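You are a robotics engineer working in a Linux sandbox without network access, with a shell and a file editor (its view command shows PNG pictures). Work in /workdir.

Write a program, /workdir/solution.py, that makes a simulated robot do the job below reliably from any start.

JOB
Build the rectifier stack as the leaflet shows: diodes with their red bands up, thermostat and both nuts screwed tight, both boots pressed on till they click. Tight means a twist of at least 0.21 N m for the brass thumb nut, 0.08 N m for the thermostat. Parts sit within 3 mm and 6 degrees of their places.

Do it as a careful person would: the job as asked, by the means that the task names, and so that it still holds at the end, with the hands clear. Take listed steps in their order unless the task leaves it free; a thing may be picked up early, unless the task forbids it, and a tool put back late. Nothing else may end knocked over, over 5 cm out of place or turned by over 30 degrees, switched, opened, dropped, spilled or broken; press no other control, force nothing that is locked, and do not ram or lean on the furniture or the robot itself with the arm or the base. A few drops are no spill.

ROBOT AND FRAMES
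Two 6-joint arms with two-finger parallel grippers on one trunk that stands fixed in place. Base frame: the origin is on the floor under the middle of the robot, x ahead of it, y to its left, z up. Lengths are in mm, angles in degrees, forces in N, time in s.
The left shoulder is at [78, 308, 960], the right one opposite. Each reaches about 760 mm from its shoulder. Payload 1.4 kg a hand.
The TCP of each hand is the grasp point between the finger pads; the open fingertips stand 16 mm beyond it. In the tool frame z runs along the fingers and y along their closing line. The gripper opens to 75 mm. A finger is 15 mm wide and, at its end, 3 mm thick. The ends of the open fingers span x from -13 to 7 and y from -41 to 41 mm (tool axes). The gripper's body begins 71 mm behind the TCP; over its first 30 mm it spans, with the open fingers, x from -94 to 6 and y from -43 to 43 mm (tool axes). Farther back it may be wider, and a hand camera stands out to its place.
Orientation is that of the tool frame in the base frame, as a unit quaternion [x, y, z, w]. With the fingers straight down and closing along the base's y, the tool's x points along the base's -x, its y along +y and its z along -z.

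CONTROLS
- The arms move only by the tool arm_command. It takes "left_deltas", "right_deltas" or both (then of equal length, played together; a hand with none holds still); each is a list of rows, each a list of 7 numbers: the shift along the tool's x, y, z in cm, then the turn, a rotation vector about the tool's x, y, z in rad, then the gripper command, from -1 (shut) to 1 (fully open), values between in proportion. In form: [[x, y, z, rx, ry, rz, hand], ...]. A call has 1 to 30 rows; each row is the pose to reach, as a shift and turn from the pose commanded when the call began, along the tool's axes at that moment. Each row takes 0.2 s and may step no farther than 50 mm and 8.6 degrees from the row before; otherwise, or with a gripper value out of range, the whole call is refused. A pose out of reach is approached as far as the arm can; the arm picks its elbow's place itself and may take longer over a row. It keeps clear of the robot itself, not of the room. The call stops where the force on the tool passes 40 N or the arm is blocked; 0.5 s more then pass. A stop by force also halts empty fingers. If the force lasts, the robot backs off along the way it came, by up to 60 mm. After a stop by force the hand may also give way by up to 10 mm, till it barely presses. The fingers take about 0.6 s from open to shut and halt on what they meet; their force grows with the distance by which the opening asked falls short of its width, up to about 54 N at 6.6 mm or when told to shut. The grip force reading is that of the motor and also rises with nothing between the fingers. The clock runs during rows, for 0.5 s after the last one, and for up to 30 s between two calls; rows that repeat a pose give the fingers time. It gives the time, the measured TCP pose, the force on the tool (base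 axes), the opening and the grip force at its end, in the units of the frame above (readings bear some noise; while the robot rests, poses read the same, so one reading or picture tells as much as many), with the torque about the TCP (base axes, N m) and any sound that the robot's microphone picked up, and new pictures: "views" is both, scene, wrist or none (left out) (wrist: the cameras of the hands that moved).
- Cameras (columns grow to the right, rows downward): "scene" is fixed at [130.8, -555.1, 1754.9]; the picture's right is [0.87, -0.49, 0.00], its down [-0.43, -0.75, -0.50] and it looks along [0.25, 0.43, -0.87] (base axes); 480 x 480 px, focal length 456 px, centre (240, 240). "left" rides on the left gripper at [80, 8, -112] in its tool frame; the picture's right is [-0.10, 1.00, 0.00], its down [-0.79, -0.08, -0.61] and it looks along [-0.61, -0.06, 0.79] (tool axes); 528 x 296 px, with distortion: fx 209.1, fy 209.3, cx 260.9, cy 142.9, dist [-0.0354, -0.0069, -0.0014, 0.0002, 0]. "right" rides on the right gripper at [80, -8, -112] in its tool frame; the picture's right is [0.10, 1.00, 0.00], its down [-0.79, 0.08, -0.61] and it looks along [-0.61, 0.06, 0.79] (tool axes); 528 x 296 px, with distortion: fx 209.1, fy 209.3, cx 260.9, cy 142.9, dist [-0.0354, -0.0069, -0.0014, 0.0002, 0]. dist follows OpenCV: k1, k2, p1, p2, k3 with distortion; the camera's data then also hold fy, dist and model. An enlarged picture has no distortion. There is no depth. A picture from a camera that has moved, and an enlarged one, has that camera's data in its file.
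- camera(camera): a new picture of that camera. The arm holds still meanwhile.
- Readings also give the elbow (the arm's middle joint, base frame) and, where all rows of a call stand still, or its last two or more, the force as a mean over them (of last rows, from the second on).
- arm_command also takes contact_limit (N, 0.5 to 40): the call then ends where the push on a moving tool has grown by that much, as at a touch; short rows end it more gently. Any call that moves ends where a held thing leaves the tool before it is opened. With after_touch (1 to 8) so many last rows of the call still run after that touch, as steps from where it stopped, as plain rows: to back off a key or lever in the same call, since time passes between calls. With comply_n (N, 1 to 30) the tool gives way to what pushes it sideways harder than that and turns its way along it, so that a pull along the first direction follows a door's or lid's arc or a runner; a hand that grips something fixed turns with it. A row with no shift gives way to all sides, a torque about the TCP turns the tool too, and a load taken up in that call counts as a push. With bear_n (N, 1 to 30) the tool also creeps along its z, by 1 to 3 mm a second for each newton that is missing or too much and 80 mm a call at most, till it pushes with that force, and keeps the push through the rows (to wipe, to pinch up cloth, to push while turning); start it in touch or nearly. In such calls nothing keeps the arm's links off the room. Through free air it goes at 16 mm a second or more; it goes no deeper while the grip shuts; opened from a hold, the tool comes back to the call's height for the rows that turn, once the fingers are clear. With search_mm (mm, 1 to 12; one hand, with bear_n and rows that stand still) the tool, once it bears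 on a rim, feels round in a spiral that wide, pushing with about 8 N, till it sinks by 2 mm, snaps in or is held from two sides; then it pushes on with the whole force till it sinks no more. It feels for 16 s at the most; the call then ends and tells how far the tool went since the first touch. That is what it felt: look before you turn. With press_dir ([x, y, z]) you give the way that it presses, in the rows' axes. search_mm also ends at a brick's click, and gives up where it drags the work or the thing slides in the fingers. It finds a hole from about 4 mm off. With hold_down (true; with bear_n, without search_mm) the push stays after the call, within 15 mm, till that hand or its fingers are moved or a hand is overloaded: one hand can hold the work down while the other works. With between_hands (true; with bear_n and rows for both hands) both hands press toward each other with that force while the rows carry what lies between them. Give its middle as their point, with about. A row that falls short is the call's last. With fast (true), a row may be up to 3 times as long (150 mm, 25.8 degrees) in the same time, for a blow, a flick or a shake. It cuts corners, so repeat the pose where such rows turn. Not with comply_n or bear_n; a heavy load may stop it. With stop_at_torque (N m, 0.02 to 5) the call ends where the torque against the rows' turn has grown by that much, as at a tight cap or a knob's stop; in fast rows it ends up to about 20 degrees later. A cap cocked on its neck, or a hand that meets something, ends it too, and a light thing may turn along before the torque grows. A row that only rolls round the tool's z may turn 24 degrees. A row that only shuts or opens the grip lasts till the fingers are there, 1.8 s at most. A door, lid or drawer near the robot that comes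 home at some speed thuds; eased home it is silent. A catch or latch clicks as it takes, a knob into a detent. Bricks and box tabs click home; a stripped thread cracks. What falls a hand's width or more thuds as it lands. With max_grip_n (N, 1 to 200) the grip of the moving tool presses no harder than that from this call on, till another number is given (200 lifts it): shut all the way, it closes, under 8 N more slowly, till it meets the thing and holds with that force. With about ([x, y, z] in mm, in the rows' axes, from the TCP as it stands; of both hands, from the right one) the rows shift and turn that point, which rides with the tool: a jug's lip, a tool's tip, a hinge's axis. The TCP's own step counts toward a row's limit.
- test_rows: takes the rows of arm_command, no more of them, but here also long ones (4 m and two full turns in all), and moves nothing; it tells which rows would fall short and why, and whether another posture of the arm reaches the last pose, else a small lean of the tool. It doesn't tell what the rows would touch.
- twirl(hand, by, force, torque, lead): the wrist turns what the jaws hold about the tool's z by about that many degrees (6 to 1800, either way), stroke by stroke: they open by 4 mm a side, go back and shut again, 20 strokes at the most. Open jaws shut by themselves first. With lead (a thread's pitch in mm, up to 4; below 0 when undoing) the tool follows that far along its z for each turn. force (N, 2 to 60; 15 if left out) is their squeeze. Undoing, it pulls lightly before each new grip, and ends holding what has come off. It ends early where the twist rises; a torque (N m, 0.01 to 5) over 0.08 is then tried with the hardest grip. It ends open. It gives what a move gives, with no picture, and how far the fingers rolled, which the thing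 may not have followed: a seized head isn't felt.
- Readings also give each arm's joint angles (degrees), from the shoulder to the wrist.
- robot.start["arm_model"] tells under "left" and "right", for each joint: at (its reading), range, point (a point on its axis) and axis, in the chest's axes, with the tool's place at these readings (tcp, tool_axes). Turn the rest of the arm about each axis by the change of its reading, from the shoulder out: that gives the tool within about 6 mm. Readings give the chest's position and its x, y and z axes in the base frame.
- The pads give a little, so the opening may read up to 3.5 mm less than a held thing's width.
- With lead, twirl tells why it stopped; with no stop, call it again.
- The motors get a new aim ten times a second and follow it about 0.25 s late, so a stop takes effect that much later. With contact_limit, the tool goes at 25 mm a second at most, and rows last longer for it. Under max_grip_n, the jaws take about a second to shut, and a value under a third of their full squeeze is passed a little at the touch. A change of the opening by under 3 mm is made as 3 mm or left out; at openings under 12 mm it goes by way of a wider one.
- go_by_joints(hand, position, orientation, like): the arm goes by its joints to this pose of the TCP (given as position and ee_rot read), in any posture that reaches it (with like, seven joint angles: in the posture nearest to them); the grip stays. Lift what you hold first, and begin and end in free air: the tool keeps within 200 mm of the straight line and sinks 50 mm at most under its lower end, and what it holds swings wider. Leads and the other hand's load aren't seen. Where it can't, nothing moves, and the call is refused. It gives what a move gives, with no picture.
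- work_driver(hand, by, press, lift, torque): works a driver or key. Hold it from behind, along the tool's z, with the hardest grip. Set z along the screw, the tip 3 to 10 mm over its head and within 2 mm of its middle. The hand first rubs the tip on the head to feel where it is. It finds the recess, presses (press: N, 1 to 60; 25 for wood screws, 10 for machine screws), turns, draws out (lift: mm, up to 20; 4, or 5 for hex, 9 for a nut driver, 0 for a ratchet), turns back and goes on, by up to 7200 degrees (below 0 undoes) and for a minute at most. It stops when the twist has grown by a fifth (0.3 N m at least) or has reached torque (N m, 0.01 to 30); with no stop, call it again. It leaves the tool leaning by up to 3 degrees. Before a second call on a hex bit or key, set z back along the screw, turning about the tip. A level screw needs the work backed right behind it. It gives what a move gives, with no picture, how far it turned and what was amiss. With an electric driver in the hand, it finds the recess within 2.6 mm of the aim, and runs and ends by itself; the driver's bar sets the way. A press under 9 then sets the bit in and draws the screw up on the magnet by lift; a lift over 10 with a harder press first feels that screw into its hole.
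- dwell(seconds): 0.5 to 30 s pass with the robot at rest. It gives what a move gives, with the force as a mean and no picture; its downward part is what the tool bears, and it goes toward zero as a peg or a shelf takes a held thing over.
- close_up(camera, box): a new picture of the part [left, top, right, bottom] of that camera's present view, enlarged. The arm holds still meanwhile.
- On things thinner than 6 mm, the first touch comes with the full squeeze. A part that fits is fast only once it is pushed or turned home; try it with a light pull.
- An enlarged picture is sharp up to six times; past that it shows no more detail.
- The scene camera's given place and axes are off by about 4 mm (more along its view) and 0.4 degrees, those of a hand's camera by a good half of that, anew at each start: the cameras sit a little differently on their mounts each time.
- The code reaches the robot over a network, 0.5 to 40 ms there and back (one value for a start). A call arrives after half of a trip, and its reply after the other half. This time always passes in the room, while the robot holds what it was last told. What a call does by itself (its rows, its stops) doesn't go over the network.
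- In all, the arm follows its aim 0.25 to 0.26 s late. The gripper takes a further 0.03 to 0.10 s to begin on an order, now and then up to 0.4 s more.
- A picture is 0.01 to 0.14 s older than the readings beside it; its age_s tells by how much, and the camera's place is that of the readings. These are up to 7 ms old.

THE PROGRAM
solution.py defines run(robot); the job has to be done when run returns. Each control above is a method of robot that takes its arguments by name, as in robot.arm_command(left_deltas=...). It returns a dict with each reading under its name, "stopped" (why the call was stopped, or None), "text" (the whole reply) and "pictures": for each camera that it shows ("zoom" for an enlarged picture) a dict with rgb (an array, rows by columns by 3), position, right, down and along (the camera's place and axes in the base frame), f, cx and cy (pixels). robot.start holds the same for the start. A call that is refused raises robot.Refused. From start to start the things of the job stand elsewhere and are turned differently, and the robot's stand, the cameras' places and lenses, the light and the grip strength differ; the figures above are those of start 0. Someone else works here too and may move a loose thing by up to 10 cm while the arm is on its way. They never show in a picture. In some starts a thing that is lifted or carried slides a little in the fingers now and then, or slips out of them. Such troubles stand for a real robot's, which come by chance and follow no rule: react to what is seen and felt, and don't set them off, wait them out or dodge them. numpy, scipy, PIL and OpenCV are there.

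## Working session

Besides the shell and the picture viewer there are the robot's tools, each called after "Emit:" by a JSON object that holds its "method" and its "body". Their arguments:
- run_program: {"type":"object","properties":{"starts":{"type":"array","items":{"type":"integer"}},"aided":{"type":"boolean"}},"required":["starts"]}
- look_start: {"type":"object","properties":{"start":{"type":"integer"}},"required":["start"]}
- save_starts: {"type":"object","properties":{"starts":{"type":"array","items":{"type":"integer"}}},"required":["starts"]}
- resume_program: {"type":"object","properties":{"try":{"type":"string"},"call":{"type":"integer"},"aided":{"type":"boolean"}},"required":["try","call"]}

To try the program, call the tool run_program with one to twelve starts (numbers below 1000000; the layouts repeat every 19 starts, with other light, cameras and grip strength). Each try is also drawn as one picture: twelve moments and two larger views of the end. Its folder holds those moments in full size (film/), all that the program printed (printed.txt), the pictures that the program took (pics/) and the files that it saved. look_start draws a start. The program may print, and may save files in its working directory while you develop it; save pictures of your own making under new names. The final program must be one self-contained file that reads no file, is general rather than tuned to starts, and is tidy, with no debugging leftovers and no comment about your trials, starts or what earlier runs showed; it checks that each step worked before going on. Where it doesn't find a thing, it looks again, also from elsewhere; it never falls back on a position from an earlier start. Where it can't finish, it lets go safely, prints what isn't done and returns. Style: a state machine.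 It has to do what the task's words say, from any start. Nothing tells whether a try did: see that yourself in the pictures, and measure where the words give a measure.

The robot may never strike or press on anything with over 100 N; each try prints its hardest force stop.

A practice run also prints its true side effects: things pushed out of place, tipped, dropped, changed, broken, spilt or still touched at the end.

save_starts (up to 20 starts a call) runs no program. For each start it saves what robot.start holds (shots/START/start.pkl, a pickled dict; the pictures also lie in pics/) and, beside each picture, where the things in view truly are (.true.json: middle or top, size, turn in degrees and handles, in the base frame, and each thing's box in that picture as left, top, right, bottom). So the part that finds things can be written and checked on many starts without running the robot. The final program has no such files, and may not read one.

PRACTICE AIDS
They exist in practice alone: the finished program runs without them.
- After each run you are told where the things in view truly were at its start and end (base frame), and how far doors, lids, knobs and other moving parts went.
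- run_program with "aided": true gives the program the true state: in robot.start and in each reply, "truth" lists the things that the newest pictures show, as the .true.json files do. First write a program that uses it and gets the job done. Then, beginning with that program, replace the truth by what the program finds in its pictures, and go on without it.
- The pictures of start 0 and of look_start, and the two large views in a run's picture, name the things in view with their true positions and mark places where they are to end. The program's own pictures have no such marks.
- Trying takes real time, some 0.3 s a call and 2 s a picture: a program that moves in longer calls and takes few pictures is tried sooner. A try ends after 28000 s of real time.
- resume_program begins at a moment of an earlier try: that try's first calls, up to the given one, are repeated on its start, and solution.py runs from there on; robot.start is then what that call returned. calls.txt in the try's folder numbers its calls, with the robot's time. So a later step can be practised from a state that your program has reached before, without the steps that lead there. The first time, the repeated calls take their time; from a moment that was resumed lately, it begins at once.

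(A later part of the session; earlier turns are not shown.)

Emit:
{"method": "run_program", "body": {"starts": [15], "aided": true}}

```text
start 15: the program ran to its end; ended at 0 s after 7 calls; force stops 0; side effects: none; picture: runs/002_start15/film.png
truly, at the start (base frame, mm): lower heat sink middle [361.0, -146.0, 785.0], turned -20.0 degrees; lower bus bar middle [543.0, 129.0, 752.0], turned -97.0 degrees; upper bus bar middle [520.0, -421.0, 759.0], turned 2.0 degrees; diode locator middle [635.0, -181.0, 745.0], turned -80.0 degrees; disc diode middle [404.0, 350.0, 740.0], turned -76.0 degrees; disc diode middle [322.0, 5.0, 740.0], turned -70.0 degrees; disc diode middle [292.0, 208.0, 740.0], turned -178.0 degrees; upper heat sink middle [789.0, 199.0, 748.0], turned 124.0 degrees; stud sleeve middle [288.0, -563.0, 748.0], turned -50.0 degrees; insulating collar middle [494.0, -661.0, 734.0], turned -79.0 degrees; thrust washer middle [554.0, -645.0, 743.0], turned -82.0 degrees; stud sleeve middle [382.0, -605.0, 748.0], turned 59.0 degrees; insulating collar middle [697.0, -333.0, 734.0], turned 48.0 degrees; thrust washer middle [605.0, -638.0, 743.0], turned -82.0 degrees; blue terminal boot middle [482.0, 302.0, 739.0], turned 49.0 degrees; red terminal boot middle [666.0, 194.0, 739.0], turned 150.0 degrees
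truly, at the end (base frame, mm): lower heat sink middle [361.0, -146.0, 785.0], turned -20.0 degrees; lower bus bar middle [543.0, 129.0, 752.0], turned -97.0 degrees; upper bus bar middle [520.0, -421.0, 759.0], turned 2.0 degrees; diode locator middle [635.0, -181.0, 745.0], turned -80.0 degrees; disc diode middle [404.0, 350.0, 740.0], turned -76.0 degrees; disc diode middle [322.0, 5.0, 740.0], turned -70.0 degrees; disc diode middle [292.0, 208.0, 740.0], turned -178.0 degrees; upper heat sink middle [789.0, 199.0, 748.0], turned 124.0 degrees; stud sleeve middle [288.0, -563.0, 748.0], turned -50.0 degrees; insulating collar middle [494.0, -661.0, 734.0], turned -79.0 degrees; thrust washer middle [554.0, -645.0, 743.0], turned -82.0 degrees; stud sleeve middle [382.0, -605.0, 748.0], turned 59.0 degrees; insulating collar middle [697.0, -333.0, 734.0], turned 48.0 degrees; thrust washer middle [605.0, -638.0, 743.0], turned -82.0 degrees; blue terminal boot middle [482.0, 302.0, 739.0], turned 49.0 degrees; red terminal boot middle [666.0, 194.0, 739.0], turned 150.0 degrees
.9, 'cy': 681.3, 'age_s': 0.014, 'rgb': (480, 480, 3)}
dict_keys(['stopped', 'text', '6.00 times; it has an f, cx and cy of its own', 'truth', 'pictures']) 6.00 times; it has an f, cx and cy of its own {'position': array([ -16.6, -187.7, 2276.2]), 'right': array([ 0.2232, -0.9748,  0.    ]), 'down': array([-0.9379, -0.2148, -0.2725]), 'along': array([ 0.2656,  0.0608, -0.9622]), 'f': 3102.1, 'cx': 90.0, 'cy': 1200.0, 'age_s': 0.024, 'rgb': (480, 480, 3)}
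dict_keys(['stopped', 'text', '6.00 times; it has an f, cx and cy of its own', 'truth', 'pictures']) 6.00 times; it has an f, cx and cy of its own {'position': array([ -16.6, -187.7, 2276.2]), 'right': array([ 0.2232, -0.9748,  0.    ]), 'down': array([-0.9379, -0.2148, -0.2725]), 'along': array([ 0.2656,  0.0608, -0.9622]), 'f': 3102.1, 'cx': -300.0, 'cy': 1170.0, 'age_s': 0.034, 'rgb': (480, 480, 3)}
dict_keys(['stopped', 'text', '6.00 times; it has an f, cx and cy of its own', 'truth', 'pictures']) 6.00 times; it has an f, cx and cy of its own {'position': array([ -16.6, -187.7, 2276.2]), 'right': array([ 0.2232, -0.9748,  0.    ]), 'down': array([-0.9379, -0.2148, -0.2725]), 'along': array([ 0.2656,  0.0608, -0.9622]), 'f': 3102.1, 'cx': 120.0, 'cy': 900.0, 'age_s': 0.044, 'rgb': (480, 480, 3)}
dict_keys(['stopped', 'text', '6.00 times; it has an f, cx and cy of its own', 'truth', 'pictures']) 6.00 times; it has an f, cx and cy of its own {'position': array([ -16.6, -187.7, 2276.2]), 'right': array([ 0.2232, -0.9748,  0.    ]), 'down': array([-0.9379, -0.2148, -0.2725]), 'along': array([ 0.2656,  0.0608, -0.9622]), 'f': 3102.1, 'cx': -210.0, 'cy': 840.0, 'age_s': 0.03, 'rgb': (480, 480, 3)}
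dict_keys(['stopped', 'text', '1.45 times; it has an f, cx and cy of its own', 'truth', 'pictures']) 1.45 times; it has an f, cx and cy of its own {'position': array([ 194.8,   18.1, 1074.7]), 'right': array([ 0.0988,  0.9951, -0.0024]), 'down': array([ 0.7823, -0.0761,  0.6181]), 'along': array([ 0.6149, -0.063 , -0.786 ]), 'f': 304.0, 'cx': 259.2, 'cy': 139.9, 'age_s': 0.025, 'rgb': (296, 528, 3)}
dict_keys(['stopped', 'text', '0.81 times; it has an f, cx and cy of its own', 'truth', 'pictures']) 0.81 times; it has an f, cx and cy of its own {'position': array([ 194.8,   18.1, 1074.7]), 'right': array([ 0.0988,  0.9951, -0.0024]), 'down': array([ 0.7823, -0.0761,  0.6181]), 'along': array([ 0.6149, -0.063 , -0.786 ]), 'f': 168.5, 'cx': 257.1, 'cy': 138.5, 'age_s': 0.035, 'rgb': (296, 528, 3)}
['Refused', 'start']
```

```bash
cd /workdir; ls runs/002_start15 runs/002_start15/*; python3 - <<'E'
from PIL import Image
import glob
fs=sorted(glob.glob('runs/002_start15/pics/*zoom.png'))
print(fs)
W=Image.new('RGB',(1920,1920))
for i,f in enumerate(fs[1:5]):
    W.paste(Image.open(f).resize((960,960),Image.LANCZOS),((i%2)*960,(i//2)*960))
W.save('/tmp/a.png')
E
```

```text
runs/002_start15/calls.txt
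runs/002_start15/film.png
runs/002_start15/printed.txt
runs/002_start15/solution.py

runs/002_start15:
calls.txt
film
film.png
pics
printed.txt
solution.py

runs/002_start15/film:
00_0s.png
01_0s.png
02_0s.png
03_0s.png
04_0s.png
05_0s.png
06_0s.png
07_0s.png
08_0s.png
09_0s.png
10_0s.png
11_0s.png

runs/002_start15/pics:
000_left.json
000_left.png
000_right.json
000_right.png
000_scene.json
000_scene.png
001_zoom.json
001_zoom.png
002_zoom.json
002_zoom.png
003_zoom.json
003_zoom.png
004_zoom.json
004_zoom.png
005_zoom.json
005_zoom.png
006_zoom.json
006_zoom.png
007_zoom.json
007_zoom.png
['runs/002_start15/pics/001_zoom.png', 'runs/002_start15/pics/002_zoom.png', 'runs/002_start15/pics/003_zoom.png', 'runs/002_start15/pics/004_zoom.png', 'runs/002_start15/pics/005_zoom.png', 'runs/002_start15/pics/006_zoom.png', 'runs/002_start15/pics/007_zoom.png']
```

View /tmp/a.png

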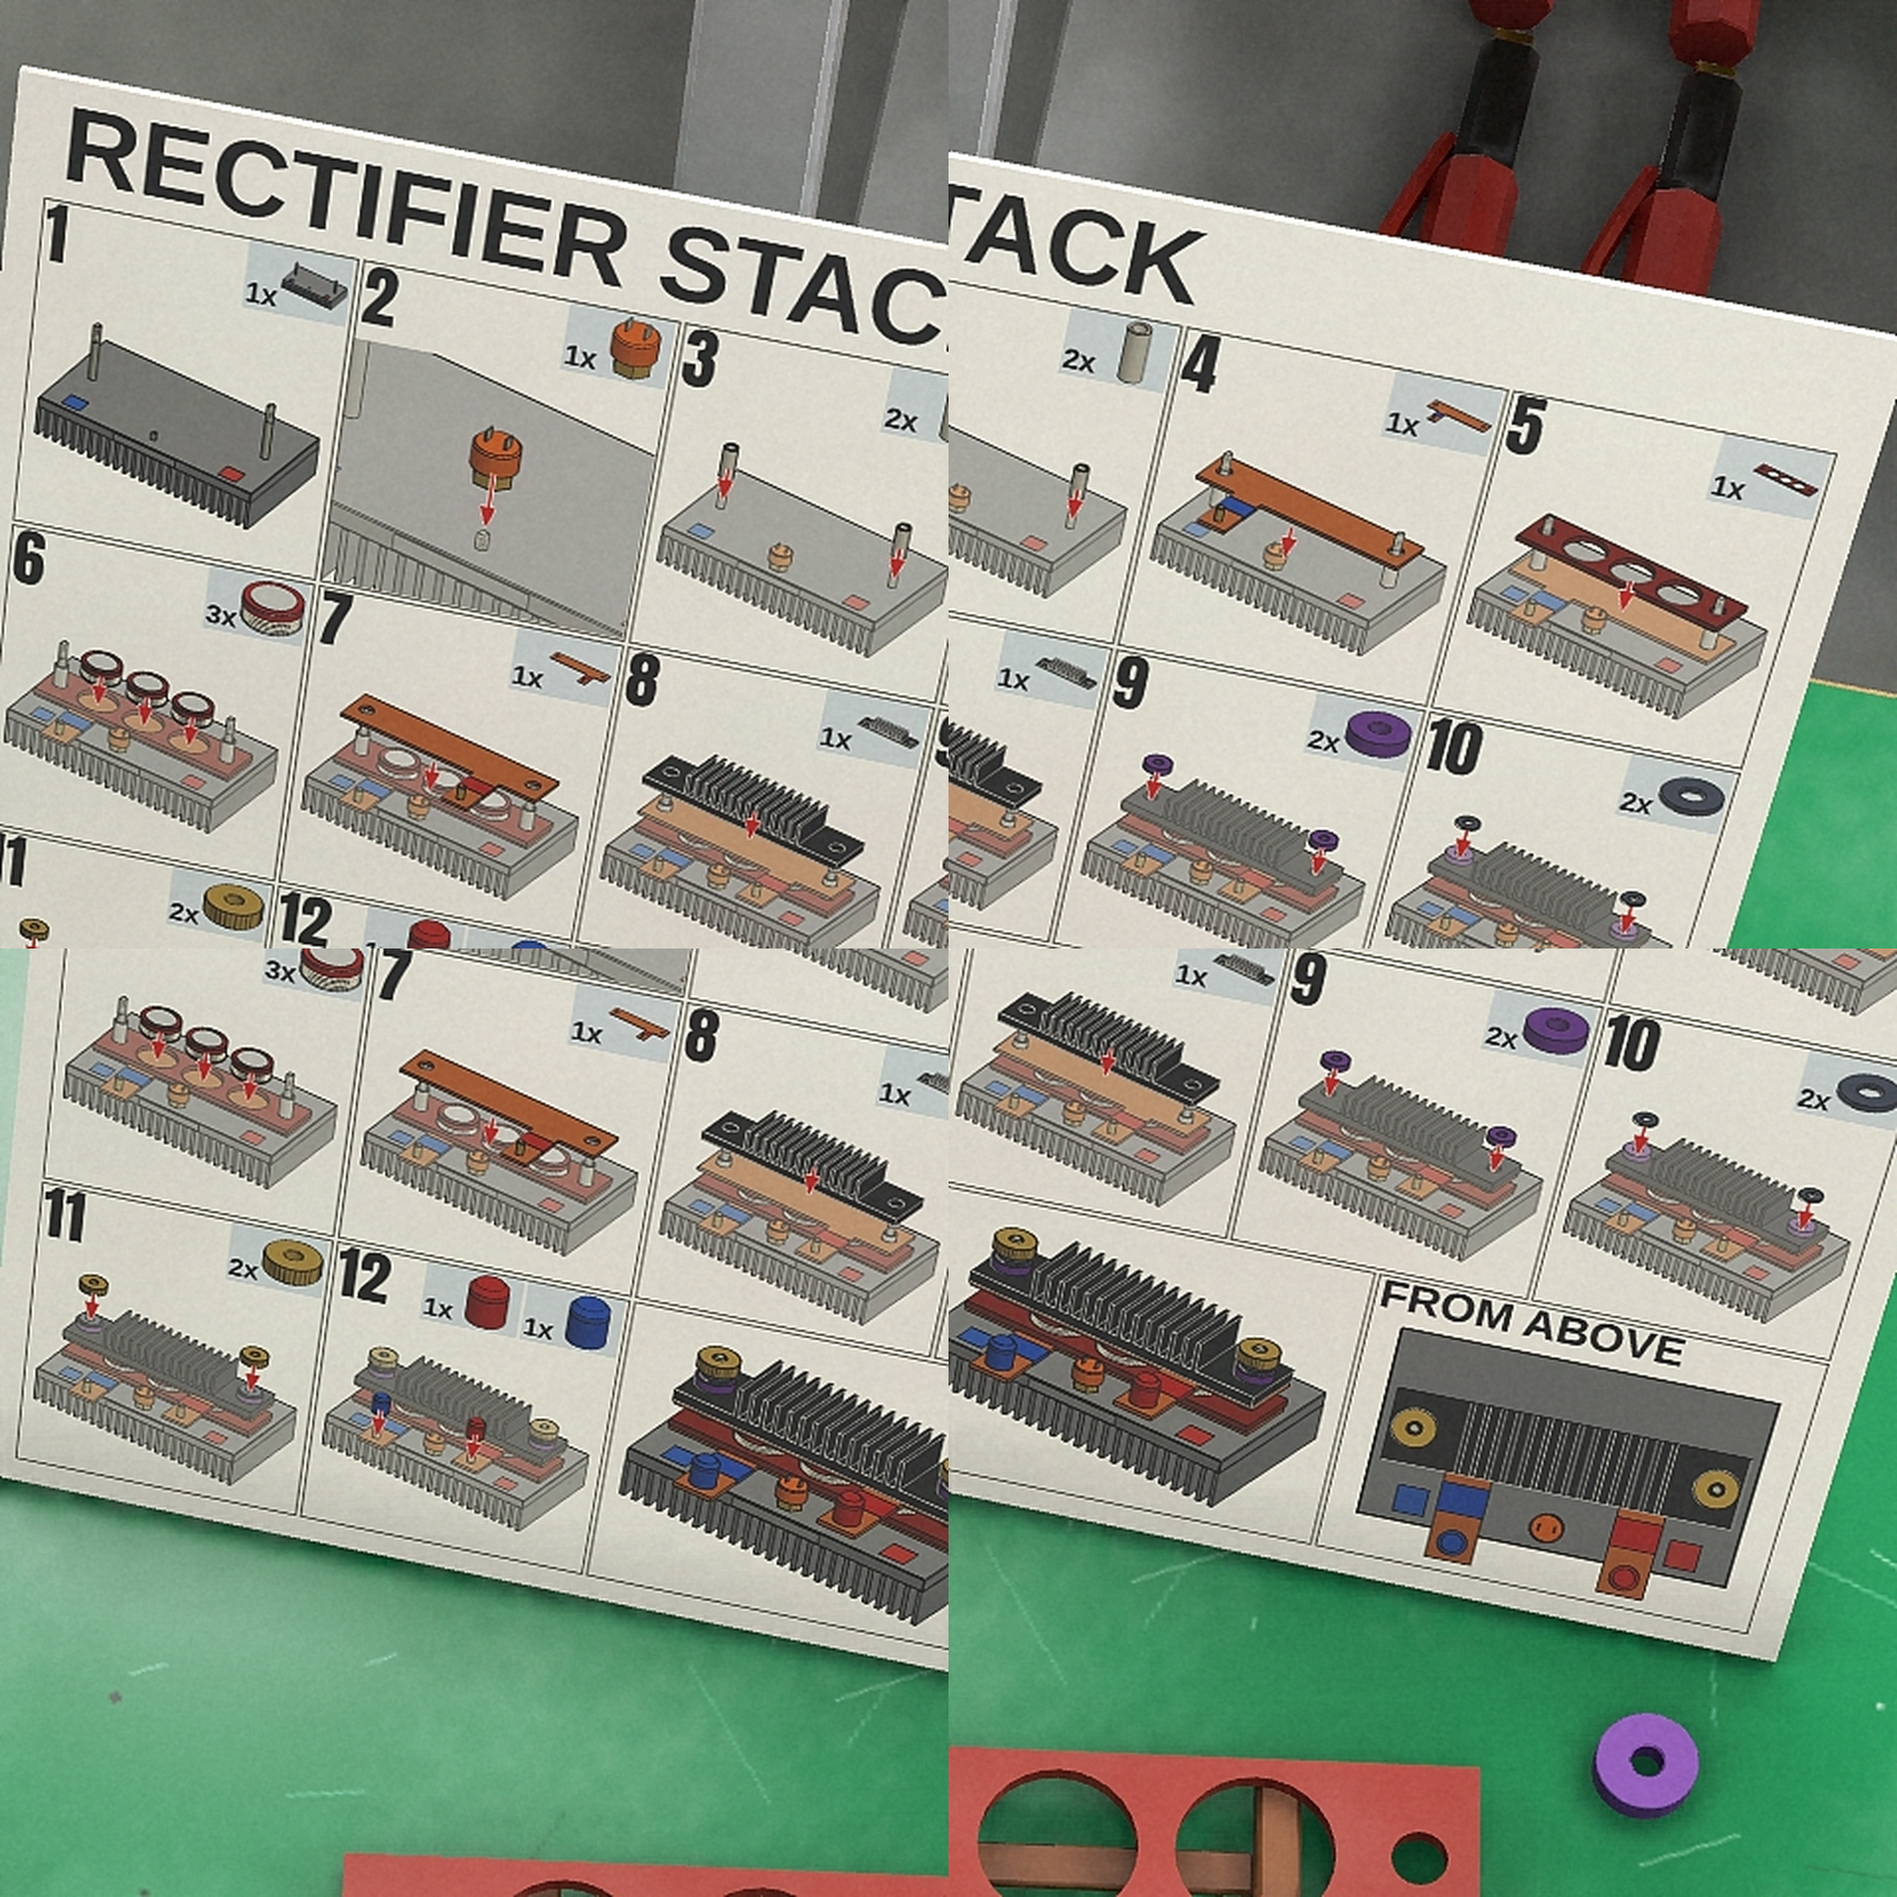

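```bash
cd /workdir; python3 - <<'E'
import json,glob,pickle,numpy as np
np.set_printoptions(precision=0,suppress=True)
for s in range(19):
    th={}
    for f in glob.glob(f'/workdir/shots/{s}/pics/*.true.json'):
        for t in json.load(open(f))['things']:
            th[(t['name'],tuple(t['centre']))]=t
    st=pickle.load(open(f'shots/{s}/start.pkl','rb'))
    o=[]
    for k in sorted(th):
        t=th[k]; c=np.array(t['centre'])
        dl=np.hypot(c[0]-60,c[1]-300); dr=np.hypot(c[0]-60,c[1]+300)
        nm=''.join(w[0] for w in t['name'].split())
        if nm in('lhs',): o.append(f"{nm}({c[0]:.0f},{c[1]:.0f},y{t['yaw']:.0f} L{dl:.0f} R{dr:.0f})")
        elif nm in ('uhs','dl','ubb','lbb'): o.append(f"{nm}({c[0]:.0f},{c[1]:.0f},y{t['yaw']:.0f},t{t['tilt']} {'L' if dl<dr else 'R'}{min(dl,dr):.0f})")
        else: o.append(f"{nm}:{'L' if dl<dr else 'R'}{min(dl,dr):.0f}"+(f"t{t['tilt']}" if t['tilt'] not in (0,90) else ''))
    print(s,st['chest position'],len(th),' '.join(o))
E
```

```text
0 [-0.1, 0.1, 960.1] 16 btb:L345 dl(681,70,y-82,t0 L662) dd:L319 dd:L322 dd:L364 ic:L405 ic:R424 lbb(552,395,y-90,t0 L501) lhs(509,70,y-99 L504 R582) rtb:L288 ss:R222 ss:R352 tw:R484 tw:R535 ubb(527,-205,y154,t5 R477) uhs(767,454,y18,t0 L724)
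1 [-0.0, -0.1, 960.0] 16 btb:L333 dl(625,187,y-79,t0 L576) dd:L222 dd:L324 dd:L349 ic:L498 ic:R596 lbb(520,504,y-87,t0 L503) lhs(347,195,y175 L306 R572) rtb:L369 ss:L468 ss:R708 tw:R422 tw:R472 ubb(331,-137,y-38,t4 R316) uhs(639,446,y-90,t0 L597)
2 [-0.2, -0.0, 960.0] 16 btb:L348 dl(657,-60,y-77,t0 R643) dd:L178 dd:L279 dd:L458 ic:R465 ic:R648 lbb(538,231,y-87,t0 L483) lhs(387,-81,y3 L502 R394) rtb:L604 ss:R390 ss:R576 tw:R540 tw:R574 ubb(374,-385,y165,t5 R325) uhs(757,346,y-82,t0 L699)
3 [0.2, 0.0, 960.0] 16 btb:L438 dl(724,35,y-103,t0 L715) dd:L323 dd:L345 dd:L445 ic:R399 ic:R487 lbb(591,360,y105,t0 L534) lhs(545,85,y-90 L531 R619) rtb:L343 ss:R286 ss:L618 tw:R517 tw:R566 ubb(644,-225,y158,t6 R589) uhs(731,381,y-88,t0 L676)
4 [0.1, -0.1, 960.1] 16 btb:L322 dl(585,216,y-80,t0 L532) dd:L397 dd:L350 dd:L576 ic:R339 ic:L539 lbb(495,500,y-92,t0 L479) lhs(406,220,y114 L355 R625) rtb:L555 ss:L276 ss:L366 tw:R478 tw:R522 ubb(581,-158,y-17,t2 R540) uhs(738,589,y137,t0 L737)
5 [-0.2, 0.1, 960.1] 16 btb:L294 dl(544,-132,y-76,t0 R512) dd:L173 dd:R474 dd:L458 ic:R328 ic:R598 lbb(529,224,y-91,t0 L475) lhs(343,-157,y-172 L538 R317) rtb:L246 ss:R318 ss:R536 tw:R503 tw:R531 ubb(425,-628,y-175,t0 R491) uhs(637,128,y89,t0 L602)
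6 [0.0, -0.0, 959.9] 16 btb:L657 dl(710,147,y-87,t0 L668) dd:L391 dd:L271 dd:L363 ic:L392 ic:R665 lbb(613,437,y-85,t0 L570) lhs(575,157,y91 L534 R689) rtb:L446 ss:L434 ss:R723 tw:R479 tw:R530 ubb(399,-175,y81,t0 R361) uhs(735,443,y-90,t0 L690)
7 [-0.1, -0.1, 960.0] 16 btb:L586 dl(675,63,y-89,t0 L659) dd:L271 dd:L394 dd:L547 ic:R338 ic:R347 lbb(563,405,y-104,t0 L514) lhs(495,85,y-90 L485 R581) rtb:L236 ss:R201 ss:R573 tw:R401 tw:R434 ubb(555,-346,y-12,t6 R497) uhs(736,453,y83,t0 L693)
8 [-0.0, -0.1, 960.0] 16 btb:L422 dl(676,76,y-94,t0 L655) dd:L316 dd:L310 dd:L333 ic:L347 ic:R609 lbb(579,435,y86,t0 L536) lhs(509,96,y-92 L493 R599) rtb:L380 ss:R278 ss:L431 tw:R527 tw:R579 ubb(420,-129,y-7,t8 R399) uhs(685,435,y-90,t0 L639)
9 [-0.0, -0.2, 960.1] 16 btb:L588 dl(648,24,y-94,t0 L650) dd:L326 dd:L411 dd:L610 ic:R490 ic:R649 lbb(486,396,y-89,t0 L437) lhs(524,95,y-89 L507 R609) rtb:L674 ss:R217 ss:R428 tw:R435 tw:R486 ubb(574,-376,y-57,t6 R520) uhs(786,362,y-180,t0 L729)
10 [-0.0, 0.0, 960.0] 16 btb:L506 dl(596,225,y-85,t0 L541) dd:L172 dd:L217 dd:L287 ic:L490 ic:R424 lbb(483,541,y-89,t0 L487) lhs(465,217,y-90 L413 R657) rtb:L362 ss:L524 ss:L551 tw:R305 tw:R357 ubb(424,-172,y-167,t6 R386) uhs(610,632,y97,t0 L642)
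11 [0.0, 0.2, 960.1] 16 btb:L501 btn:R334 dl(654,60,y-84,t0 L641) dd:L321 dd:L358 dd:L606 ic:R398 lbb(555,384,y-90,t0 L502) lhs(513,81,y87 L503 R592) rtb:L457 ss:L381 ss:R512 tw:R421 tw:R460 ubb(566,-373,y-6,t3 R511) uhs(724,506,y107,t0 L695)
12 [0.0, 0.1, 960.1] 16 btb:L286 btn:R352 dl(604,-175,y-107,t0 R558) dd:L241 dd:L416 dd:L578 ic:R300 lbb(482,153,y-114,t0 L447) lhs(402,-93,y-1 L521 R400) rtb:L329 ss:R273 ss:R557 tw:R473 tw:R516 ubb(556,-569,y-93,t3 R564) uhs(632,177,y-94,t0 L585)
13 [0.0, 0.0, 959.8] 16 btb:L621 dl(643,170,y-76,t0 L597) dd:L363 dd:L284 dd:L417 ic:R364 ic:R725 lbb(561,439,y-89,t0 L520) lhs(484,165,y-89 L445 R629) rtb:L406 ss:L318 ss:R471 tw:R342 tw:R387 ubb(743,-167,y47,t4 R696) uhs(705,559,y-80,t0 L695)
14 [-0.1, -0.0, 959.9] 16 btb:L604 dl(665,149,y-86,t0 L624) dd:L251 dd:L328 dd:L443 ic:R354 ic:R590 lbb(542,371,y-85,t0 L487) lhs(498,107,y-86 L479 R598) rtb:L277 ss:R360 ss:R416 tw:R568 tw:R616 ubb(551,-225,y-90,t0 R497) uhs(753,413,y172,t0 L702)
15 [0.1, -0.0, 959.9] 16 btb:L422 dl(635,-181,y-80,t0 R587) dd:L250 dd:L395 dd:L348 ic:R565 ic:R638 lbb(543,129,y-97,t0 L512) lhs(361,-146,y-20 L538 R338) rtb:L615 ss:R348 ss:R444 tw:R603 tw:R641 ubb(520,-421,y2,t19 R476) uhs(789,199,y124,t0 L736)
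16 [0.0, -0.1, 959.9] 16 btb:L414 dl(644,-59,y-92,t0 R632) dd:L354 dd:L370 dd:L542 ic:R418 ic:R534 lbb(524,357,y-89,t6 L467) lhs(404,-81,y18 L513 R408) rtb:L219 ss:R226 ss:R316 tw:R613 tw:R663 ubb(580,-293,y-161,t0 R520) uhs(752,356,y-69,t0 L694)
17 [0.2, -0.2, 960.0] 16 btb:L265 dl(661,142,y-90,t0 L621) dd:L371 dd:L501 dd:L592 ic:R630 ic:R643 lbb(510,361,y-82,t0 L454) lhs(500,-61,y102 L569 R501) rtb:L190 ss:R243 ss:L403 tw:R489 tw:R533 ubb(553,-431,y-21,t4 R510) uhs(721,435,y-58,t0 L675)
18 [-0.1, 0.1, 960.0] 16 btb:L378 dl(655,100,y-96,t0 L628) dd:L296 dd:L342 dd:L561 ic:L363 ic:R463 lbb(370,486,y-19,t0 L362) lhs(511,97,y-85 L495 R601) rtb:L221 ss:R248 ss:R425 tw:R358 tw:R401 ubb(658,-244,y-134,t5 R601) uhs(722,470,y74,t0 L683)
```

```bash
mkdir -p /workdir/dev && cd /workdir/dev && cat > kin0.py <<'E'
import pickle, numpy as np
from scipy.spatial.transform import Rotation as Ro
np.set_printoptions(precision=2,suppress=True,linewidth=160)
for s in (0,1,2,3):
  st=pickle.load(open(f'../shots/{s}/start.pkl','rb'))
  for h in ('left','right'):
    m=st['arm_model'][h]
    P=np.array(m['point']);A=np.array(m['axis']);at=np.radians(m['at'])
    tcp=np.array(m['tcp']);Rt=np.array(m['tool_axes']).T
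    # bring to reference q=(0,0,-,90,90,90,0)
    ref=np.radians([0,0,0,90,90,90,0])
    R=np.eye(3);t=np.zeros(3);Pn=[];An=[]
    for i in range(7):
        if i==2: continue
        p=R@P[i]+t;a=R@A[i];a/=np.linalg.norm(a)
        Pn.append(p);An.append(a)
        r=Ro.from_rotvec(a*(ref[i]-at[i])).as_matrix()
        R=r@R;t=r@(t-p)+p
    print(s,h,np.array(Pn).ravel(),'\n   ',np.array(An).ravel(),R@tcp+t,(R@Rt).ravel())
E
python3 kin0.py
cat > /workdir/solution.py <<'E'
import numpy as np, pickle, time
from scipy.spatial.transform import Rotation as Ro
def show(r):
    print(r['text'].replace('\n',' | '))
def run(robot):
    t=time.time()
    r=robot.arm_command(left_deltas=[[0,0,1,0,0,0,1],[0,0,2,0,0,0,1]]); show(r); print(list(r.keys()))
    print(time.time()-t)
    r=robot.dwell(seconds=1); show(r)
    r=robot.arm_command(left_deltas=[[0,0,0,0,0,0,1]]); show(r)
    r=robot.test_rows(left_deltas=[[-40,0,0,0,0,0,1]]); show(r);print(list(r.keys()))
    r=robot.go_by_joints(hand='left',position=[400,200,900],orientation=[0,1,0,0]); show(r)
    r=robot.dwell(seconds=1); show(r)
    r=robot.arm_command(left_deltas=[[0,0,0,0,0,0,1]]); show(r)
    for i in range(6):
        r=robot.arm_command(left_deltas=[[0.1,0,0,0,0,0,1]]); print(r['left_position'],r['left_joint angles'],r['left_force'])
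    for i in range(8):
        r=robot.arm_command(left_deltas=[[-0.1,0,0,0,0,0,1]]); print(r['left_position'],r['left_joint angles'],r['left_force'])
    for i in range(8):
        r=robot.arm_command(left_deltas=[[0,0.1,0,0,0,0,1]]); print(r['left_position'],r['left_joint angles'],r['left_force'])
    for i in range(8):
        r=robot.arm_command(left_deltas=[[0,-0.1,0,0,0,0,1]]); print(r['left_position'],r['left_joint angles'],r['left_force'])
    for i in range(8):
        r=robot.arm_command(left_deltas=[[0,0,0.1,0,0,0,1]]); print(r['left_position'],r['left_joint angles'],r['left_force'])
    for i in range(8):
        r=robot.arm_command(left_deltas=[[0,0,-0.1,0,0,0,1]]); print(r['left_position'],r['left_joint angles'],r['left_force'])
    print(time.time()-t)
    r=robot.camera(camera='left'); show(r)
    print(time.time()-t)
E
```

```text
0 left [ 60.   300.   -40.9   79.98 299.95   0.    80.   300.   264.05 325.03 299.97 323.98 364.51 300.03 250.01 325.   300.04 214.68] 
    [ 0.  0. -1. -0.  1.  0. -0.  1. -0. -0.  1. -0.  1.  0.  0.  0. -0.  1.] [281.02 300.02  83.7 ] [-1.  0. -0.  0.  1.  0. -0.  0. -1.]
0 right [  60.   -300.    -40.9    80.02 -299.92    0.     80.   -299.95  264.02  324.96 -299.98  323.99  364.48 -300.04  249.96  324.95 -299.98  214.69] 
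    [ 0.  0.  1. -0.  1.  0. -0.  1. -0. -0.  1.  0. -1. -0.  0.  0. -0. -1.] [ 280.91 -300.02   83.7 ] [-1.  0.  0.  0.  1. -0. -0. -0. -1.]
1 left [ 60.   300.   -40.9   80.   299.96   0.    80.03 299.98 263.98 324.95 299.99 323.97 364.55 300.05 250.03 325.01 300.04 214.67] 
    [ 0.  0. -1. -0.  1.  0. -0.  1. -0. -0.  1. -0.  1.  0.  0. -0. -0.  1.] [281.02 299.99  83.74] [-1. -0.  0. -0.  1.  0. -0.  0. -1.]
1 right [  60.   -300.    -40.9    79.99 -300.01    0.     79.96 -299.99  263.96  324.96 -300.01  324.    364.51 -299.99  250.01  324.98 -300.02  214.7 ] 
    [ 0.  0.  1. -0.  1.  0. -0.  1. -0. -0.  1. -0. -1. -0.  0.  0. -0. -1.] [ 281.01 -300.     83.65] [-1. -0.  0. -0.  1. -0. -0. -0. -1.]
2 left [ 60.   300.   -40.9   79.97 299.93   0.    79.98 300.02 264.05 324.99 299.95 323.98 364.58 300.02 249.98 324.98 299.97 214.68] 
    [ 0.  0. -1.  0.  1.  0.  0.  1. -0.  0.  1. -0.  1. -0.  0. -0. -0.  1.] [280.99 300.01  83.67] [-1.  0.  0.  0.  1.  0. -0.  0. -1.]
2 right [  60.   -300.    -40.9    79.97 -299.95    0.     79.97 -299.99  264.02  325.02 -300.02  323.97  364.53 -299.99  250.06  324.99 -300.    214.67] 
    [ 0.  0.  1.  0.  1.  0.  0.  1.  0.  0.  1. -0. -1.  0. -0.  0.  0. -1.] [ 281.07 -300.04   83.68] [-1.  0.  0.  0.  1.  0. -0.  0. -1.]
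3 left [ 60.   300.   -40.9   80.   300.02   0.    80.04 300.01 263.97 325.04 299.96 324.   364.53 300.02 250.05 324.99 299.99 214.7 ] 
    [ 0.  0. -1. -0.  1.  0. -0.  1. -0. -0.  1.  0.  1.  0.  0. -0. -0.  1.] [281.06 299.97  83.7 ] [-1. -0.  0. -0.  1.  0. -0.  0. -1.]
3 right [  60.   -300.    -40.9    80.02 -300.02   -0.     79.98 -300.02  263.98  324.95 -299.97  323.97  364.51 -299.94  249.98  324.98 -299.99  214.67] 
    [ 0.  0.  1. -0.  1.  0. -0.  1. -0. -0.  1. -0. -1. -0. -0.  0. -0. -1.] [ 281.   -299.99   83.69] [-1. -0.  0. -0.  1. -0. -0. -0. -1.]
```

Emit:
{"method": "run_program", "body": {"starts": [0]}}

```text
start 0: the program ran to its end; ended at 40 s after 54 calls; force stops 0; side effects: none; picture: runs/003_start0/film.png
truly, at the start (base frame, mm): lower heat sink middle [509.0, 70.0, 785.0], turned -99.0 degrees; lower bus bar middle [552.0, 395.0, 752.0], turned -90.0 degrees; upper bus bar middle [527.0, -205.0, 748.0], turned 154.0 degrees; diode locator middle [681.0, 70.0, 745.0], turned -82.0 degrees; disc diode middle [420.0, 355.0, 740.0], turned -126.0 degrees; disc diode middle [347.0, 439.0, 740.0], turned 25.0 degrees; disc diode middle [352.0, 165.0, 740.0], turned -121.0 degrees; upper heat sink middle [767.0, 454.0, 748.0], turned 18.0 degrees; stud sleeve middle [405.0, -368.0, 748.0], turned 154.0 degrees; insulating collar middle [358.0, 25.0, 734.0], turned -57.0 degrees; thrust washer middle [539.0, -370.0, 743.0], turned -89.0 degrees; stud sleeve middle [257.0, -198.0, 748.0], turned -51.0 degrees; insulating collar middle [473.0, -398.0, 734.0], turned -167.0 degrees; thrust washer middle [591.0, -369.0, 743.0], turned -89.0 degrees; blue terminal boot middle [333.0, 511.0, 739.0], turned -55.0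 degrees; red terminal boot middle [341.0, 361.0, 739.0], turned 105.0 degrees
truly, at the end (base frame, mm): lower heat sink middle [509.0, 70.0, 785.0], turned -99.0 degrees; lower bus bar middle [552.0, 395.0, 752.0], turned -90.0 degrees; upper bus bar middle [527.0, -205.0, 748.0], turned 154.0 degrees; diode locator middle [681.0, 70.0, 745.0], turned -82.0 degrees; disc diode middle [420.0, 355.0, 740.0], turned -126.0 degrees; disc diode middle [347.0, 439.0, 740.0], turned 25.0 degrees; disc diode middle [352.0, 165.0, 740.0], turned -121.0 degrees; upper heat sink middle [767.0, 454.0, 748.0], turned 18.0 degrees; stud sleeve middle [405.0, -368.0, 748.0], turned 154.0 degrees; insulating collar middle [358.0, 25.0, 734.0], turned -57.0 degrees; thrust washer middle [539.0, -370.0, 743.0], turned -89.0 degrees; stud sleeve middle [257.0, -198.0, 748.0], turned -51.0 degrees; insulating collar middle [473.0, -398.0, 734.0], turned -167.0 degrees; thrust washer middle [591.0, -369.0, 743.0], turned -89.0 degrees; blue terminal boot middle [333.0, 511.0, 739.0], turned -55.0 degrees; red terminal boot middle [341.0, 361.0, 739.0], turned 105.0 degrees
-0.4, -0.2]
[403.4, 202.3, 900.7] [14.2, 29.9, 0.0, 84.8, 65.2, 90.1, 14.3] [1.3, -1.1, 0.1]
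[402.2, 203.8, 899.2] [14.0, 29.8, 0.0, 85.3, 65.0, 90.1, 14.2] [-0.6, 0.4, 0.1]
[401.8, 204.9, 898.7] [13.9, 29.7, 0.0, 85.6, 64.9, 90.1, 14.1] [2.1, -0.4, -0.1]
[402.1, 205.9, 899.0] [13.7, 29.7, 0.0, 85.5, 65.0, 90.1, 13.8] [-0.2, -0.5, -1.2]
[402.3, 206.9, 899.0] [13.6, 29.7, 0.0, 85.5, 65.0, 90.1, 13.7] [-0.2, -0.3, -1.2]
[402.2, 207.7, 899.8] [13.4, 29.5, 0.0, 85.7, 64.9, 90.1, 13.5] [4.2, -1.1, 1.0]
[401.6, 206.9, 899.7] [13.6, 29.5, 0.0, 85.6, 65.0, 90.1, 13.6] [1.7, -0.6, 0.3]
[402.5, 206.6, 900.4] [13.7, 29.6, 0.0, 85.4, 65.1, 90.1, 13.6] [-1.6, 0.8, -1.1]
[402.4, 205.9, 900.4] [13.8, 29.5, 0.0, 85.4, 65.1, 90.1, 13.6] [0.6, -0.1, -0.6]
[402.2, 204.8, 900.6] [13.9, 29.5, 0.0, 85.4, 65.1, 90.1, 13.7] [0.2, 0.1, 0.1]
[401.8, 204.3, 900.4] [14.0, 29.6, 0.0, 85.4, 65.1, 90.1, 13.8] [-3.3, 1.5, -0.8]
[402.6, 203.2, 901.7] [14.1, 29.6, 0.0, 85.0, 65.3, 90.1, 14.0] [-2.0, 0.7, -0.1]
[402.5, 202.3, 901.5] [14.2, 29.7, 0.0, 85.0, 65.3, 90.1, 14.1] [-0.6, 1.3, 0.5]
[402.5, 200.8, 901.3] [14.4, 29.8, 0.0, 84.9, 65.3, 90.1, 14.4] [2.7, -0.2, -1.1]
[402.5, 199.6, 900.5] [14.6, 29.8, 0.0, 84.9, 65.2, 90.1, 14.5] [-0.8, 0.9, -0.1]
[401.3, 200.5, 898.8] [14.5, 29.8, 0.0, 85.4, 64.9, 90.1, 14.5] [2.3, -0.6, 1.1]
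[401.0, 200.6, 898.0] [14.5, 29.8, 0.0, 85.6, 64.7, 90.1, 14.5] [0.8, 0.0, 0.6]
[400.4, 200.3, 897.1] [14.6, 29.8, 0.0, 85.9, 64.5, 90.1, 14.5] [2.1, 0.1, 0.8]
[400.6, 200.9, 896.1] [14.5, 29.8, 0.0, 86.1, 64.3, 90.1, 14.5] [3.6, -0.3, 2.0]
[400.5, 200.2, 895.4] [14.6, 29.9, 0.0, 86.1, 64.2, 90.1, 14.5] [-2.0, 0.7, 0.5]
[400.8, 199.8, 895.1] [14.7, 29.9, 0.0, 86.1, 64.1, 90.1, 14.5] [-1.2, 1.0, 0.5]
[401.0, 199.7, 893.2] [14.7, 29.9, 0.0, 86.4, 63.6, 90.1, 14.5] [-0.4, 0.6, 0.4]
[401.0, 199.7, 893.5] [14.7, 29.9, 0.0, 86.4, 63.7, 90.1, 14.5] [-1.3, 1.2, -1.0]
[402.0, 199.1, 894.1] [14.7, 30.1, 0.0, 86.1, 63.8, 90.1, 14.5] [-2.3, 2.1, -0.6]
[401.4, 199.6, 894.1] [14.7, 30.0, 0.0, 86.1, 63.9, 90.1, 14.5] [0.9, 0.0, -0.6]
[401.4, 199.4, 894.9] [14.7, 30.0, 0.0, 86.0, 64.1, 90.1, 14.5] [-0.6, 0.2, -1.9]
[401.1, 199.6, 895.7] [14.7, 30.0, 0.0, 85.8, 64.3, 90.1, 14.5] [0.3, 0.4, -0.8]
[402.1, 199.0, 897.3] [14.7, 30.0, 0.0, 85.4, 64.6, 90.1, 14.6] [-1.4, 0.5, -0.3]
[402.0, 199.2, 898.0] [14.7, 30.0, 0.0, 85.2, 64.9, 90.1, 14.5] [-1.6, 0.8, -1.6]
[402.1, 199.2, 898.1] [14.7, 30.0, 0.0, 85.2, 64.9, 90.1, 14.6] [-0.4, 0.6, -1.3]
22.743067741394043
taken
23.441279411315918
```

```bash
cd /workdir; d=$(ls -d runs/* | tail -1); cat $d/printed.txt; head -5 $d/calls.txt
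```

```text
time: 1.0 | left_position: [288.8, 418.4, 977.2] | left_ee_rot: [-0.003, 1.0, 0.004, -0.001] | left_force: [-3.1, -0.7, -0.1] | left_wrist_torque: [0.0, 0.0, -0.01] | left_finger_gap: 75.0 | left_grip_force: 0.1 | left_joint angles: [-23.2, 5.4, 0.0, 99.6, 74.9, 90.5, -22.9] | left_elbow: [100.9, 318.0, 1222.9] | right_position: [225.6, -501.7, 962.5] | right_ee_rot: [0.001, 1.0, -0.003, 0.002] | right_force: [0.6, -0.8, 0.2] | right_wrist_torque: [-0.01, -0.02, 0.0] | right_finger_gap: 75.0 | right_grip_force: 0.1 | right_joint angles: [-43.8, 3.9, 0.0, 104.5, 71.2, 90.1, -43.8] | right_elbow: [87.0, -325.9, 1222.9] | left joints allow a turn about the tool's z of: [100.0, -150.0] | chest position: [-0.1, 0.1, 960.1] | chest axes: [[1.0, 0.0, 0.0], [0.0, 1.0, 0.0], [0.0, 0.0, 1.0]]
['stopped', 'text', 'time', 'left_position', 'left_ee_rot', 'left_force', 'left_wrist_torque', 'left_finger_gap', 'left_grip_force', 'left_joint angles', 'left_elbow', 'right_position', 'right_ee_rot', 'right_force', 'right_wrist_torque', 'right_finger_gap', 'right_grip_force', 'right_joint angles', 'right_elbow', "left joints allow a turn about the tool's z of", 'chest position', 'chest axes', 'pictures']
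0.5258817672729492
time: 2.5 | left_position: [288.7, 418.4, 977.2] | left_ee_rot: [-0.003, 1.0, 0.004, -0.001] | left_force: [-0.8, -0.7, 0.0] | left_mean force: [-0.86, -0.19, 0.26] | left_wrist_torque: [0.05, 0.02, 0.0] | left_finger_gap: 75.0 | left_grip_force: 0.0 | left_joint angles: [-23.2, 5.4, 0.0, 99.7, 74.9, 90.5, -22.9] | left_elbow: [100.9, 318.0, 1222.9] | right_position: [225.6, -501.6, 962.5] | right_ee_rot: [0.001, 1.0, -0.003, 0.002] | right_force: [-0.2, 0.1, -0.2] | right_mean force: [0.0, -0.11, 0.22] | right_wrist_torque: [0.03, 0.01, 0.01] | right_finger_gap: 75.0 | right_grip_force: 0.0 | right_joint angles: [-43.8, 3.9, 0.0, 104.5, 71.2, 90.1, -43.8] | right_elbow: [87.0, -325.9, 1222.9] | chest position: [-0.1, 0.1, 960.1] | chest axes: [[1.0, 0.0, 0.0], [0.0, 1.0, 0.0], [0.0, 0.0, 1.0]]
time: 3.2 | left_position: [288.7, 418.4, 977.2] | left_ee_rot: [-0.003, 1.0, 0.004, -0.001] | left_force: [-0.1, 0.3, 0.7] | left_mean force: [-0.33, -0.61, 0.26] | left_wrist_torque: [0.01, 0.02, 0.04] | left_finger_gap: 75.0 | left_grip_force: 0.1 | left_joint angles: [-23.2, 5.4, 0.0, 99.7, 74.9, 90.5, -22.9] | left_elbow: [100.9, 318.0, 1222.9] | right_position: [225.6, -501.6, 962.5] | right_ee_rot: [0.001, 1.0, -0.003, 0.002] | right_force: [0.2, 0.2, 0.0] | right_mean force: [-0.17, -0.33, 0.13] | right_wrist_torque: [0.0, -0.01, -0.02] | right_finger_gap: 75.0 | right_grip_force: 0.0 | right_joint angles: [-43.8, 3.9, 0.0, 104.5, 71.2, 90.1, -43.8] | right_elbow: [87.0, -325.9, 1222.9] | left joints allow a turn about the tool's z of: [100.0, -150.0] | chest position: [-0.1, 0.1, 960.1] | chest axes: [[1.0, 0.0, 0.0], [0.0, 1.0, 0.0], [0.0, 0.0, 1.0]]
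left hand would fall short: row 1 (row 1: joint 4 at its end (1 is at the shoulder); short by 253.0 mm and 0.0 degrees; no clear posture reaches the last pose from here)
['stopped', 'text', 'left hand would fall short', 'pictures']
time: 4.4 | left_position: [400.3, 200.1, 900.7] | left_ee_rot: [0.001, 1.0, 0.002, 0.0] | left_force: [-4.4, 1.0, -0.8] | left_wrist_torque: [-0.02, -0.01, -0.01] | left_finger_gap: 75.0 | left_grip_force: 0.0 | left_joint angles: [14.7, 29.5, 0.0, 85.5, 65.1, 90.2, 14.6] | left_elbow: [204.9, 261.9, 1190.2] | right_position: [225.3, -501.9, 962.5] | right_ee_rot: [0.001, 1.0, -0.003, 0.001] | right_force: [1.0, -1.1, -0.5] | right_wrist_torque: [0.03, 0.0, -0.01] | right_finger_gap: 75.0 | right_grip_force: 0.1 | right_joint angles: [-43.9, 3.9, 0.0, 104.5, 71.2, 90.1, -43.8] | right_elbow: [87.0, -325.9, 1222.9] | chest position: [-0.1, -0.0, 960.1] | chest axes: [[1.0, -0.0001, 0.0], [0.0001, 1.0, 0.0], [0.0, 0.0, 1.0]]
time: 5.9 | left_position: [399.6, 199.6, 899.4] | left_ee_rot: [0.002, 1.0, 0.001, -0.001] | left_force: [1.4, 0.1, 0.4] | left_mean force: [1.77, -0.71, 0.25] | left_wrist_torque: [-0.04, -0.02, 0.0] | left_finger_gap: 75.0 | left_grip_force: 0.0 | left_joint angles: [14.7, 29.4, 0.0, 85.8, 64.8, 90.1, 14.6] | left_elbow: [204.9, 261.9, 1190.2] | right_position: [225.5, -501.6, 962.5] | right_ee_rot: [0.001, 1.0, -0.003, 0.002] | right_force: [0.2, 0.0, -0.8] | right_mean force: [-0.1, -0.22, 0.13] | right_wrist_torque: [0.01, 0.03, -0.02] | right_finger_gap: 75.0 | right_grip_force: 0.0 | right_joint angles: [-43.8, 3.9, 0.0, 104.5, 71.2, 90.1, -43.8] | right_elbow: [87.0, -325.9, 1222.9] | chest position: [-0.1, 0.1, 960.1] | chest axes: [[1.0, 0.0, 0.0], [0.0, 1.0, 0.0], [0.0, 0.0, 1.0]]
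time: 6.6 | left_position: [399.6, 199.6, 899.4] | left_ee_rot: [0.002, 1.0, 0.001, -0.001] | left_force: [1.6, -0.8, -0.2] | left_mean force: [1.37, -0.52, 0.38] | left_wrist_torque: [-0.02, 0.01, 0.0] | left_finger_gap: 75.0 | left_grip_force: 0.0 | left_joint angles: [14.7, 29.4, 0.0, 85.8, 64.8, 90.1, 14.6] | left_elbow: [204.9, 261.9, 1190.2] | right_position: [225.5, -501.6, 962.5] | right_ee_rot: [0.001, 1.0, -0.003, 0.002] | right_force: [0.4, 0.4, 1.1] | right_mean force: [-0.18, -0.15, 0.43] | right_wrist_torque: [0.03, -0.01, 0.02] | right_finger_gap: 75.0 | right_grip_force: 0.1 | right_joint angles: [-43.8, 3.9, 0.0, 104.5, 71.2, 90.1, -43.8] | right_elbow: [87.0, -325.9, 1222.9] | left joints allow a turn about the tool's z of: [140.0, -100.0] | chest position: [-0.1, 0.1, 960.1] | chest axes: [[1.0, 0.0, 0.0], [0.0, 1.0, 0.0], [0.0, 0.0, 1.0]]
[399.3, 199.3, 899.3] [14.8, 29.4, 0.0, 85.9, 64.8, 90.1, 14.6] [0.8, -0.7, -0.2]
[397.5, 198.9, 899.0] [14.9, 29.2, 0.0, 86.3, 64.7, 90.1, 14.7] [3.1, -0.3, -0.2]
[396.0, 199.2, 899.7] [14.9, 28.8, 0.0, 86.7, 64.7, 90.1, 14.7] [1.9, -0.4, -0.2]
[394.7, 199.7, 899.3] [14.9, 28.6, 0.0, 87.2, 64.5, 90.1, 14.7] [3.5, -0.2, 0.9]
[394.0, 199.7, 898.7] [14.9, 28.4, 0.0, 87.5, 64.3, 90.1, 14.7] [4.1, -0.5, 0.8]
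[393.2, 199.7, 899.5] [15.0, 28.2, 0.0, 87.7, 64.3, 90.1, 14.7] [2.9, -1.4, 0.4]
[394.9, 199.0, 899.9] [15.0, 28.4, 0.0, 87.3, 64.3, 90.1, 14.8] [1.6, 0.0, 0.8]
[395.2, 199.8, 900.0] [14.9, 28.4, 0.0, 87.3, 64.4, 90.1, 14.8] [-1.6, 1.3, 0.4]
[397.3, 199.1, 900.2] [14.8, 28.8, 0.0, 86.6, 64.5, 90.1, 14.8] [-2.7, 0.1, -0.3]
[398.4, 198.2, 900.3] [14.9, 29.0, 0.0, 86.2, 64.7, 90.1, 14.8] [-1.8, 1.2, -0.9]
[399.2, 198.5, 899.9] [14.9, 29.3, 0.0, 85.9, 64.8, 90.1, 14.8] [-2.8, 0.1, -2.0]
[400.7, 198.2, 900.2] [14.8, 29.5, 0.0, 85.4, 64.9, 90.1, 14.8] [-3.2, 0.6, -0.9]
[401.3, 198.6, 900.6] [14.8, 29.6, 0.0, 85.2, 65.0, 90.1, 14.8] [-3.0, 0.6, 0.0]
[401.7, 198.7, 899.9] [14.7, 29.8, 0.0, 85.1, 65.0, 90.1, 14.8] [-2.9, 0.2, -0.5]
[402.3, 200.2, 900.0] [14.5, 29.8, 0.0, 85.1, 65.1, 90.1, 14.6] [0.2, -0.2, 0.9]
[403.4, 201.1, 900.5] [14.3, 29.9, 0.0, 84.8, 65.2, 90.1, 14.5] [-2.5, -0.4, -0.2]
[403.4, 202.3, 900.7] [14.2, 29.9, 0.0, 84.8, 65.2, 90.1, 14.3] [1.3, -1.1, 0.1]
[402.2, 203.8, 899.2] [14.0, 29.8, 0.0, 85.3, 65.0, 90.1, 14.2] [-0.6, 0.4, 0.1]
[401.8, 204.9, 898.7] [13.9, 29.7, 0.0, 85.6, 64.9, 90.1, 14.1] [2.1, -0.4, -0.1]
[402.1, 205.9, 899.0] [13.7, 29.7, 0.0, 85.5, 65.0, 90.1, 13.8] [-0.2, -0.5, -1.2]
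[402.3, 206.9, 899.0] [13.6, 29.7, 0.0, 85.5, 65.0, 90.1, 13.7] [-0.2, -0.3, -1.2]
[402.2, 207.7, 899.8] [13.4, 29.5, 0.0, 85.7, 64.9, 90.1, 13.5] [4.2, -1.1, 1.0]
[401.6, 206.9, 899.7] [13.6, 29.5, 0.0, 85.6, 65.0, 90.1, 13.6] [1.7, -0.6, 0.3]
[402.5, 206.6, 900.4] [13.7, 29.6, 0.0, 85.4, 65.1, 90.1, 13.6] [-1.6, 0.8, -1.1]
[402.4, 205.9, 900.4] [13.8, 29.5, 0.0, 85.4, 65.1, 90.1, 13.6] [0.6, -0.1, -0.6]
[402.2, 204.8, 900.6] [13.9, 29.5, 0.0, 85.4, 65.1, 90.1, 13.7] [0.2, 0.1, 0.1]
[401.8, 204.3, 900.4] [14.0, 29.6, 0.0, 85.4, 65.1, 90.1, 13.8] [-3.3, 1.5, -0.8]
[402.6, 203.2, 901.7] [14.1, 29.6, 0.0, 85.0, 65.3, 90.1, 14.0] [-2.0, 0.7, -0.1]
[402.5, 202.3, 901.5] [14.2, 29.7, 0.0, 85.0, 65.3, 90.1, 14.1] [-0.6, 1.3, 0.5]
[402.5, 200.8, 901.3] [14.4, 29.8, 0.0, 84.9, 65.3, 90.1, 14.4] [2.7, -0.2, -1.1]
[402.5, 199.6, 900.5] [14.6, 29.8, 0.0, 84.9, 65.2, 90.1, 14.5] [-0.8, 0.9, -0.1]
[401.3, 200.5, 898.8] [14.5, 29.8, 0.0, 85.4, 64.9, 90.1, 14.5] [2.3, -0.6, 1.1]
[401.0, 200.6, 898.0] [14.5, 29.8, 0.0, 85.6, 64.7, 90.1, 14.5] [0.8, 0.0, 0.6]
[400.4, 200.3, 897.1] [14.6, 29.8, 0.0, 85.9, 64.5, 90.1, 14.5] [2.1, 0.1, 0.8]
[400.6, 200.9, 896.1] [14.5, 29.8, 0.0, 86.1, 64.3, 90.1, 14.5] [3.6, -0.3, 2.0]
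[400.5, 200.2, 895.4] [14.6, 29.9, 0.0, 86.1, 64.2, 90.1, 14.5] [-2.0, 0.7, 0.5]
[400.8, 199.8, 895.1] [14.7, 29.9, 0.0, 86.1, 64.1, 90.1, 14.5] [-1.2, 1.0, 0.5]
[401.0, 199.7, 893.2] [14.7, 29.9, 0.0, 86.4, 63.6, 90.1, 14.5] [-0.4, 0.6, 0.4]
[401.0, 199.7, 893.5] [14.7, 29.9, 0.0, 86.4, 63.7, 90.1, 14.5] [-1.3, 1.2, -1.0]
[402.0, 199.1, 894.1] [14.7, 30.1, 0.0, 86.1, 63.8, 90.1, 14.5] [-2.3, 2.1, -0.6]
[401.4, 199.6, 894.1] [14.7, 30.0, 0.0, 86.1, 63.9, 90.1, 14.5] [0.9, 0.0, -0.6]
[401.4, 199.4, 894.9] [14.7, 30.0, 0.0, 86.0, 64.1, 90.1, 14.5] [-0.6, 0.2, -1.9]
[401.1, 199.6, 895.7] [14.7, 30.0, 0.0, 85.8, 64.3, 90.1, 14.5] [0.3, 0.4, -0.8]
[402.1, 199.0, 897.3] [14.7, 30.0, 0.0, 85.4, 64.6, 90.1, 14.6] [-1.4, 0.5, -0.3]
[402.0, 199.2, 898.0] [14.7, 30.0, 0.0, 85.2, 64.9, 90.1, 14.5] [-1.6, 0.8, -1.6]
[402.1, 199.2, 898.1] [14.7, 30.0, 0.0, 85.2, 64.9, 90.1, 14.6] [-0.4, 0.6, -1.3]
22.743067741394043
taken
23.441279411315918
1 1.0 s arm_command
2 2.5 s dwell
3 3.2 s arm_command
4 3.2 s test_rows
5 4.4 s go_by_joints
```

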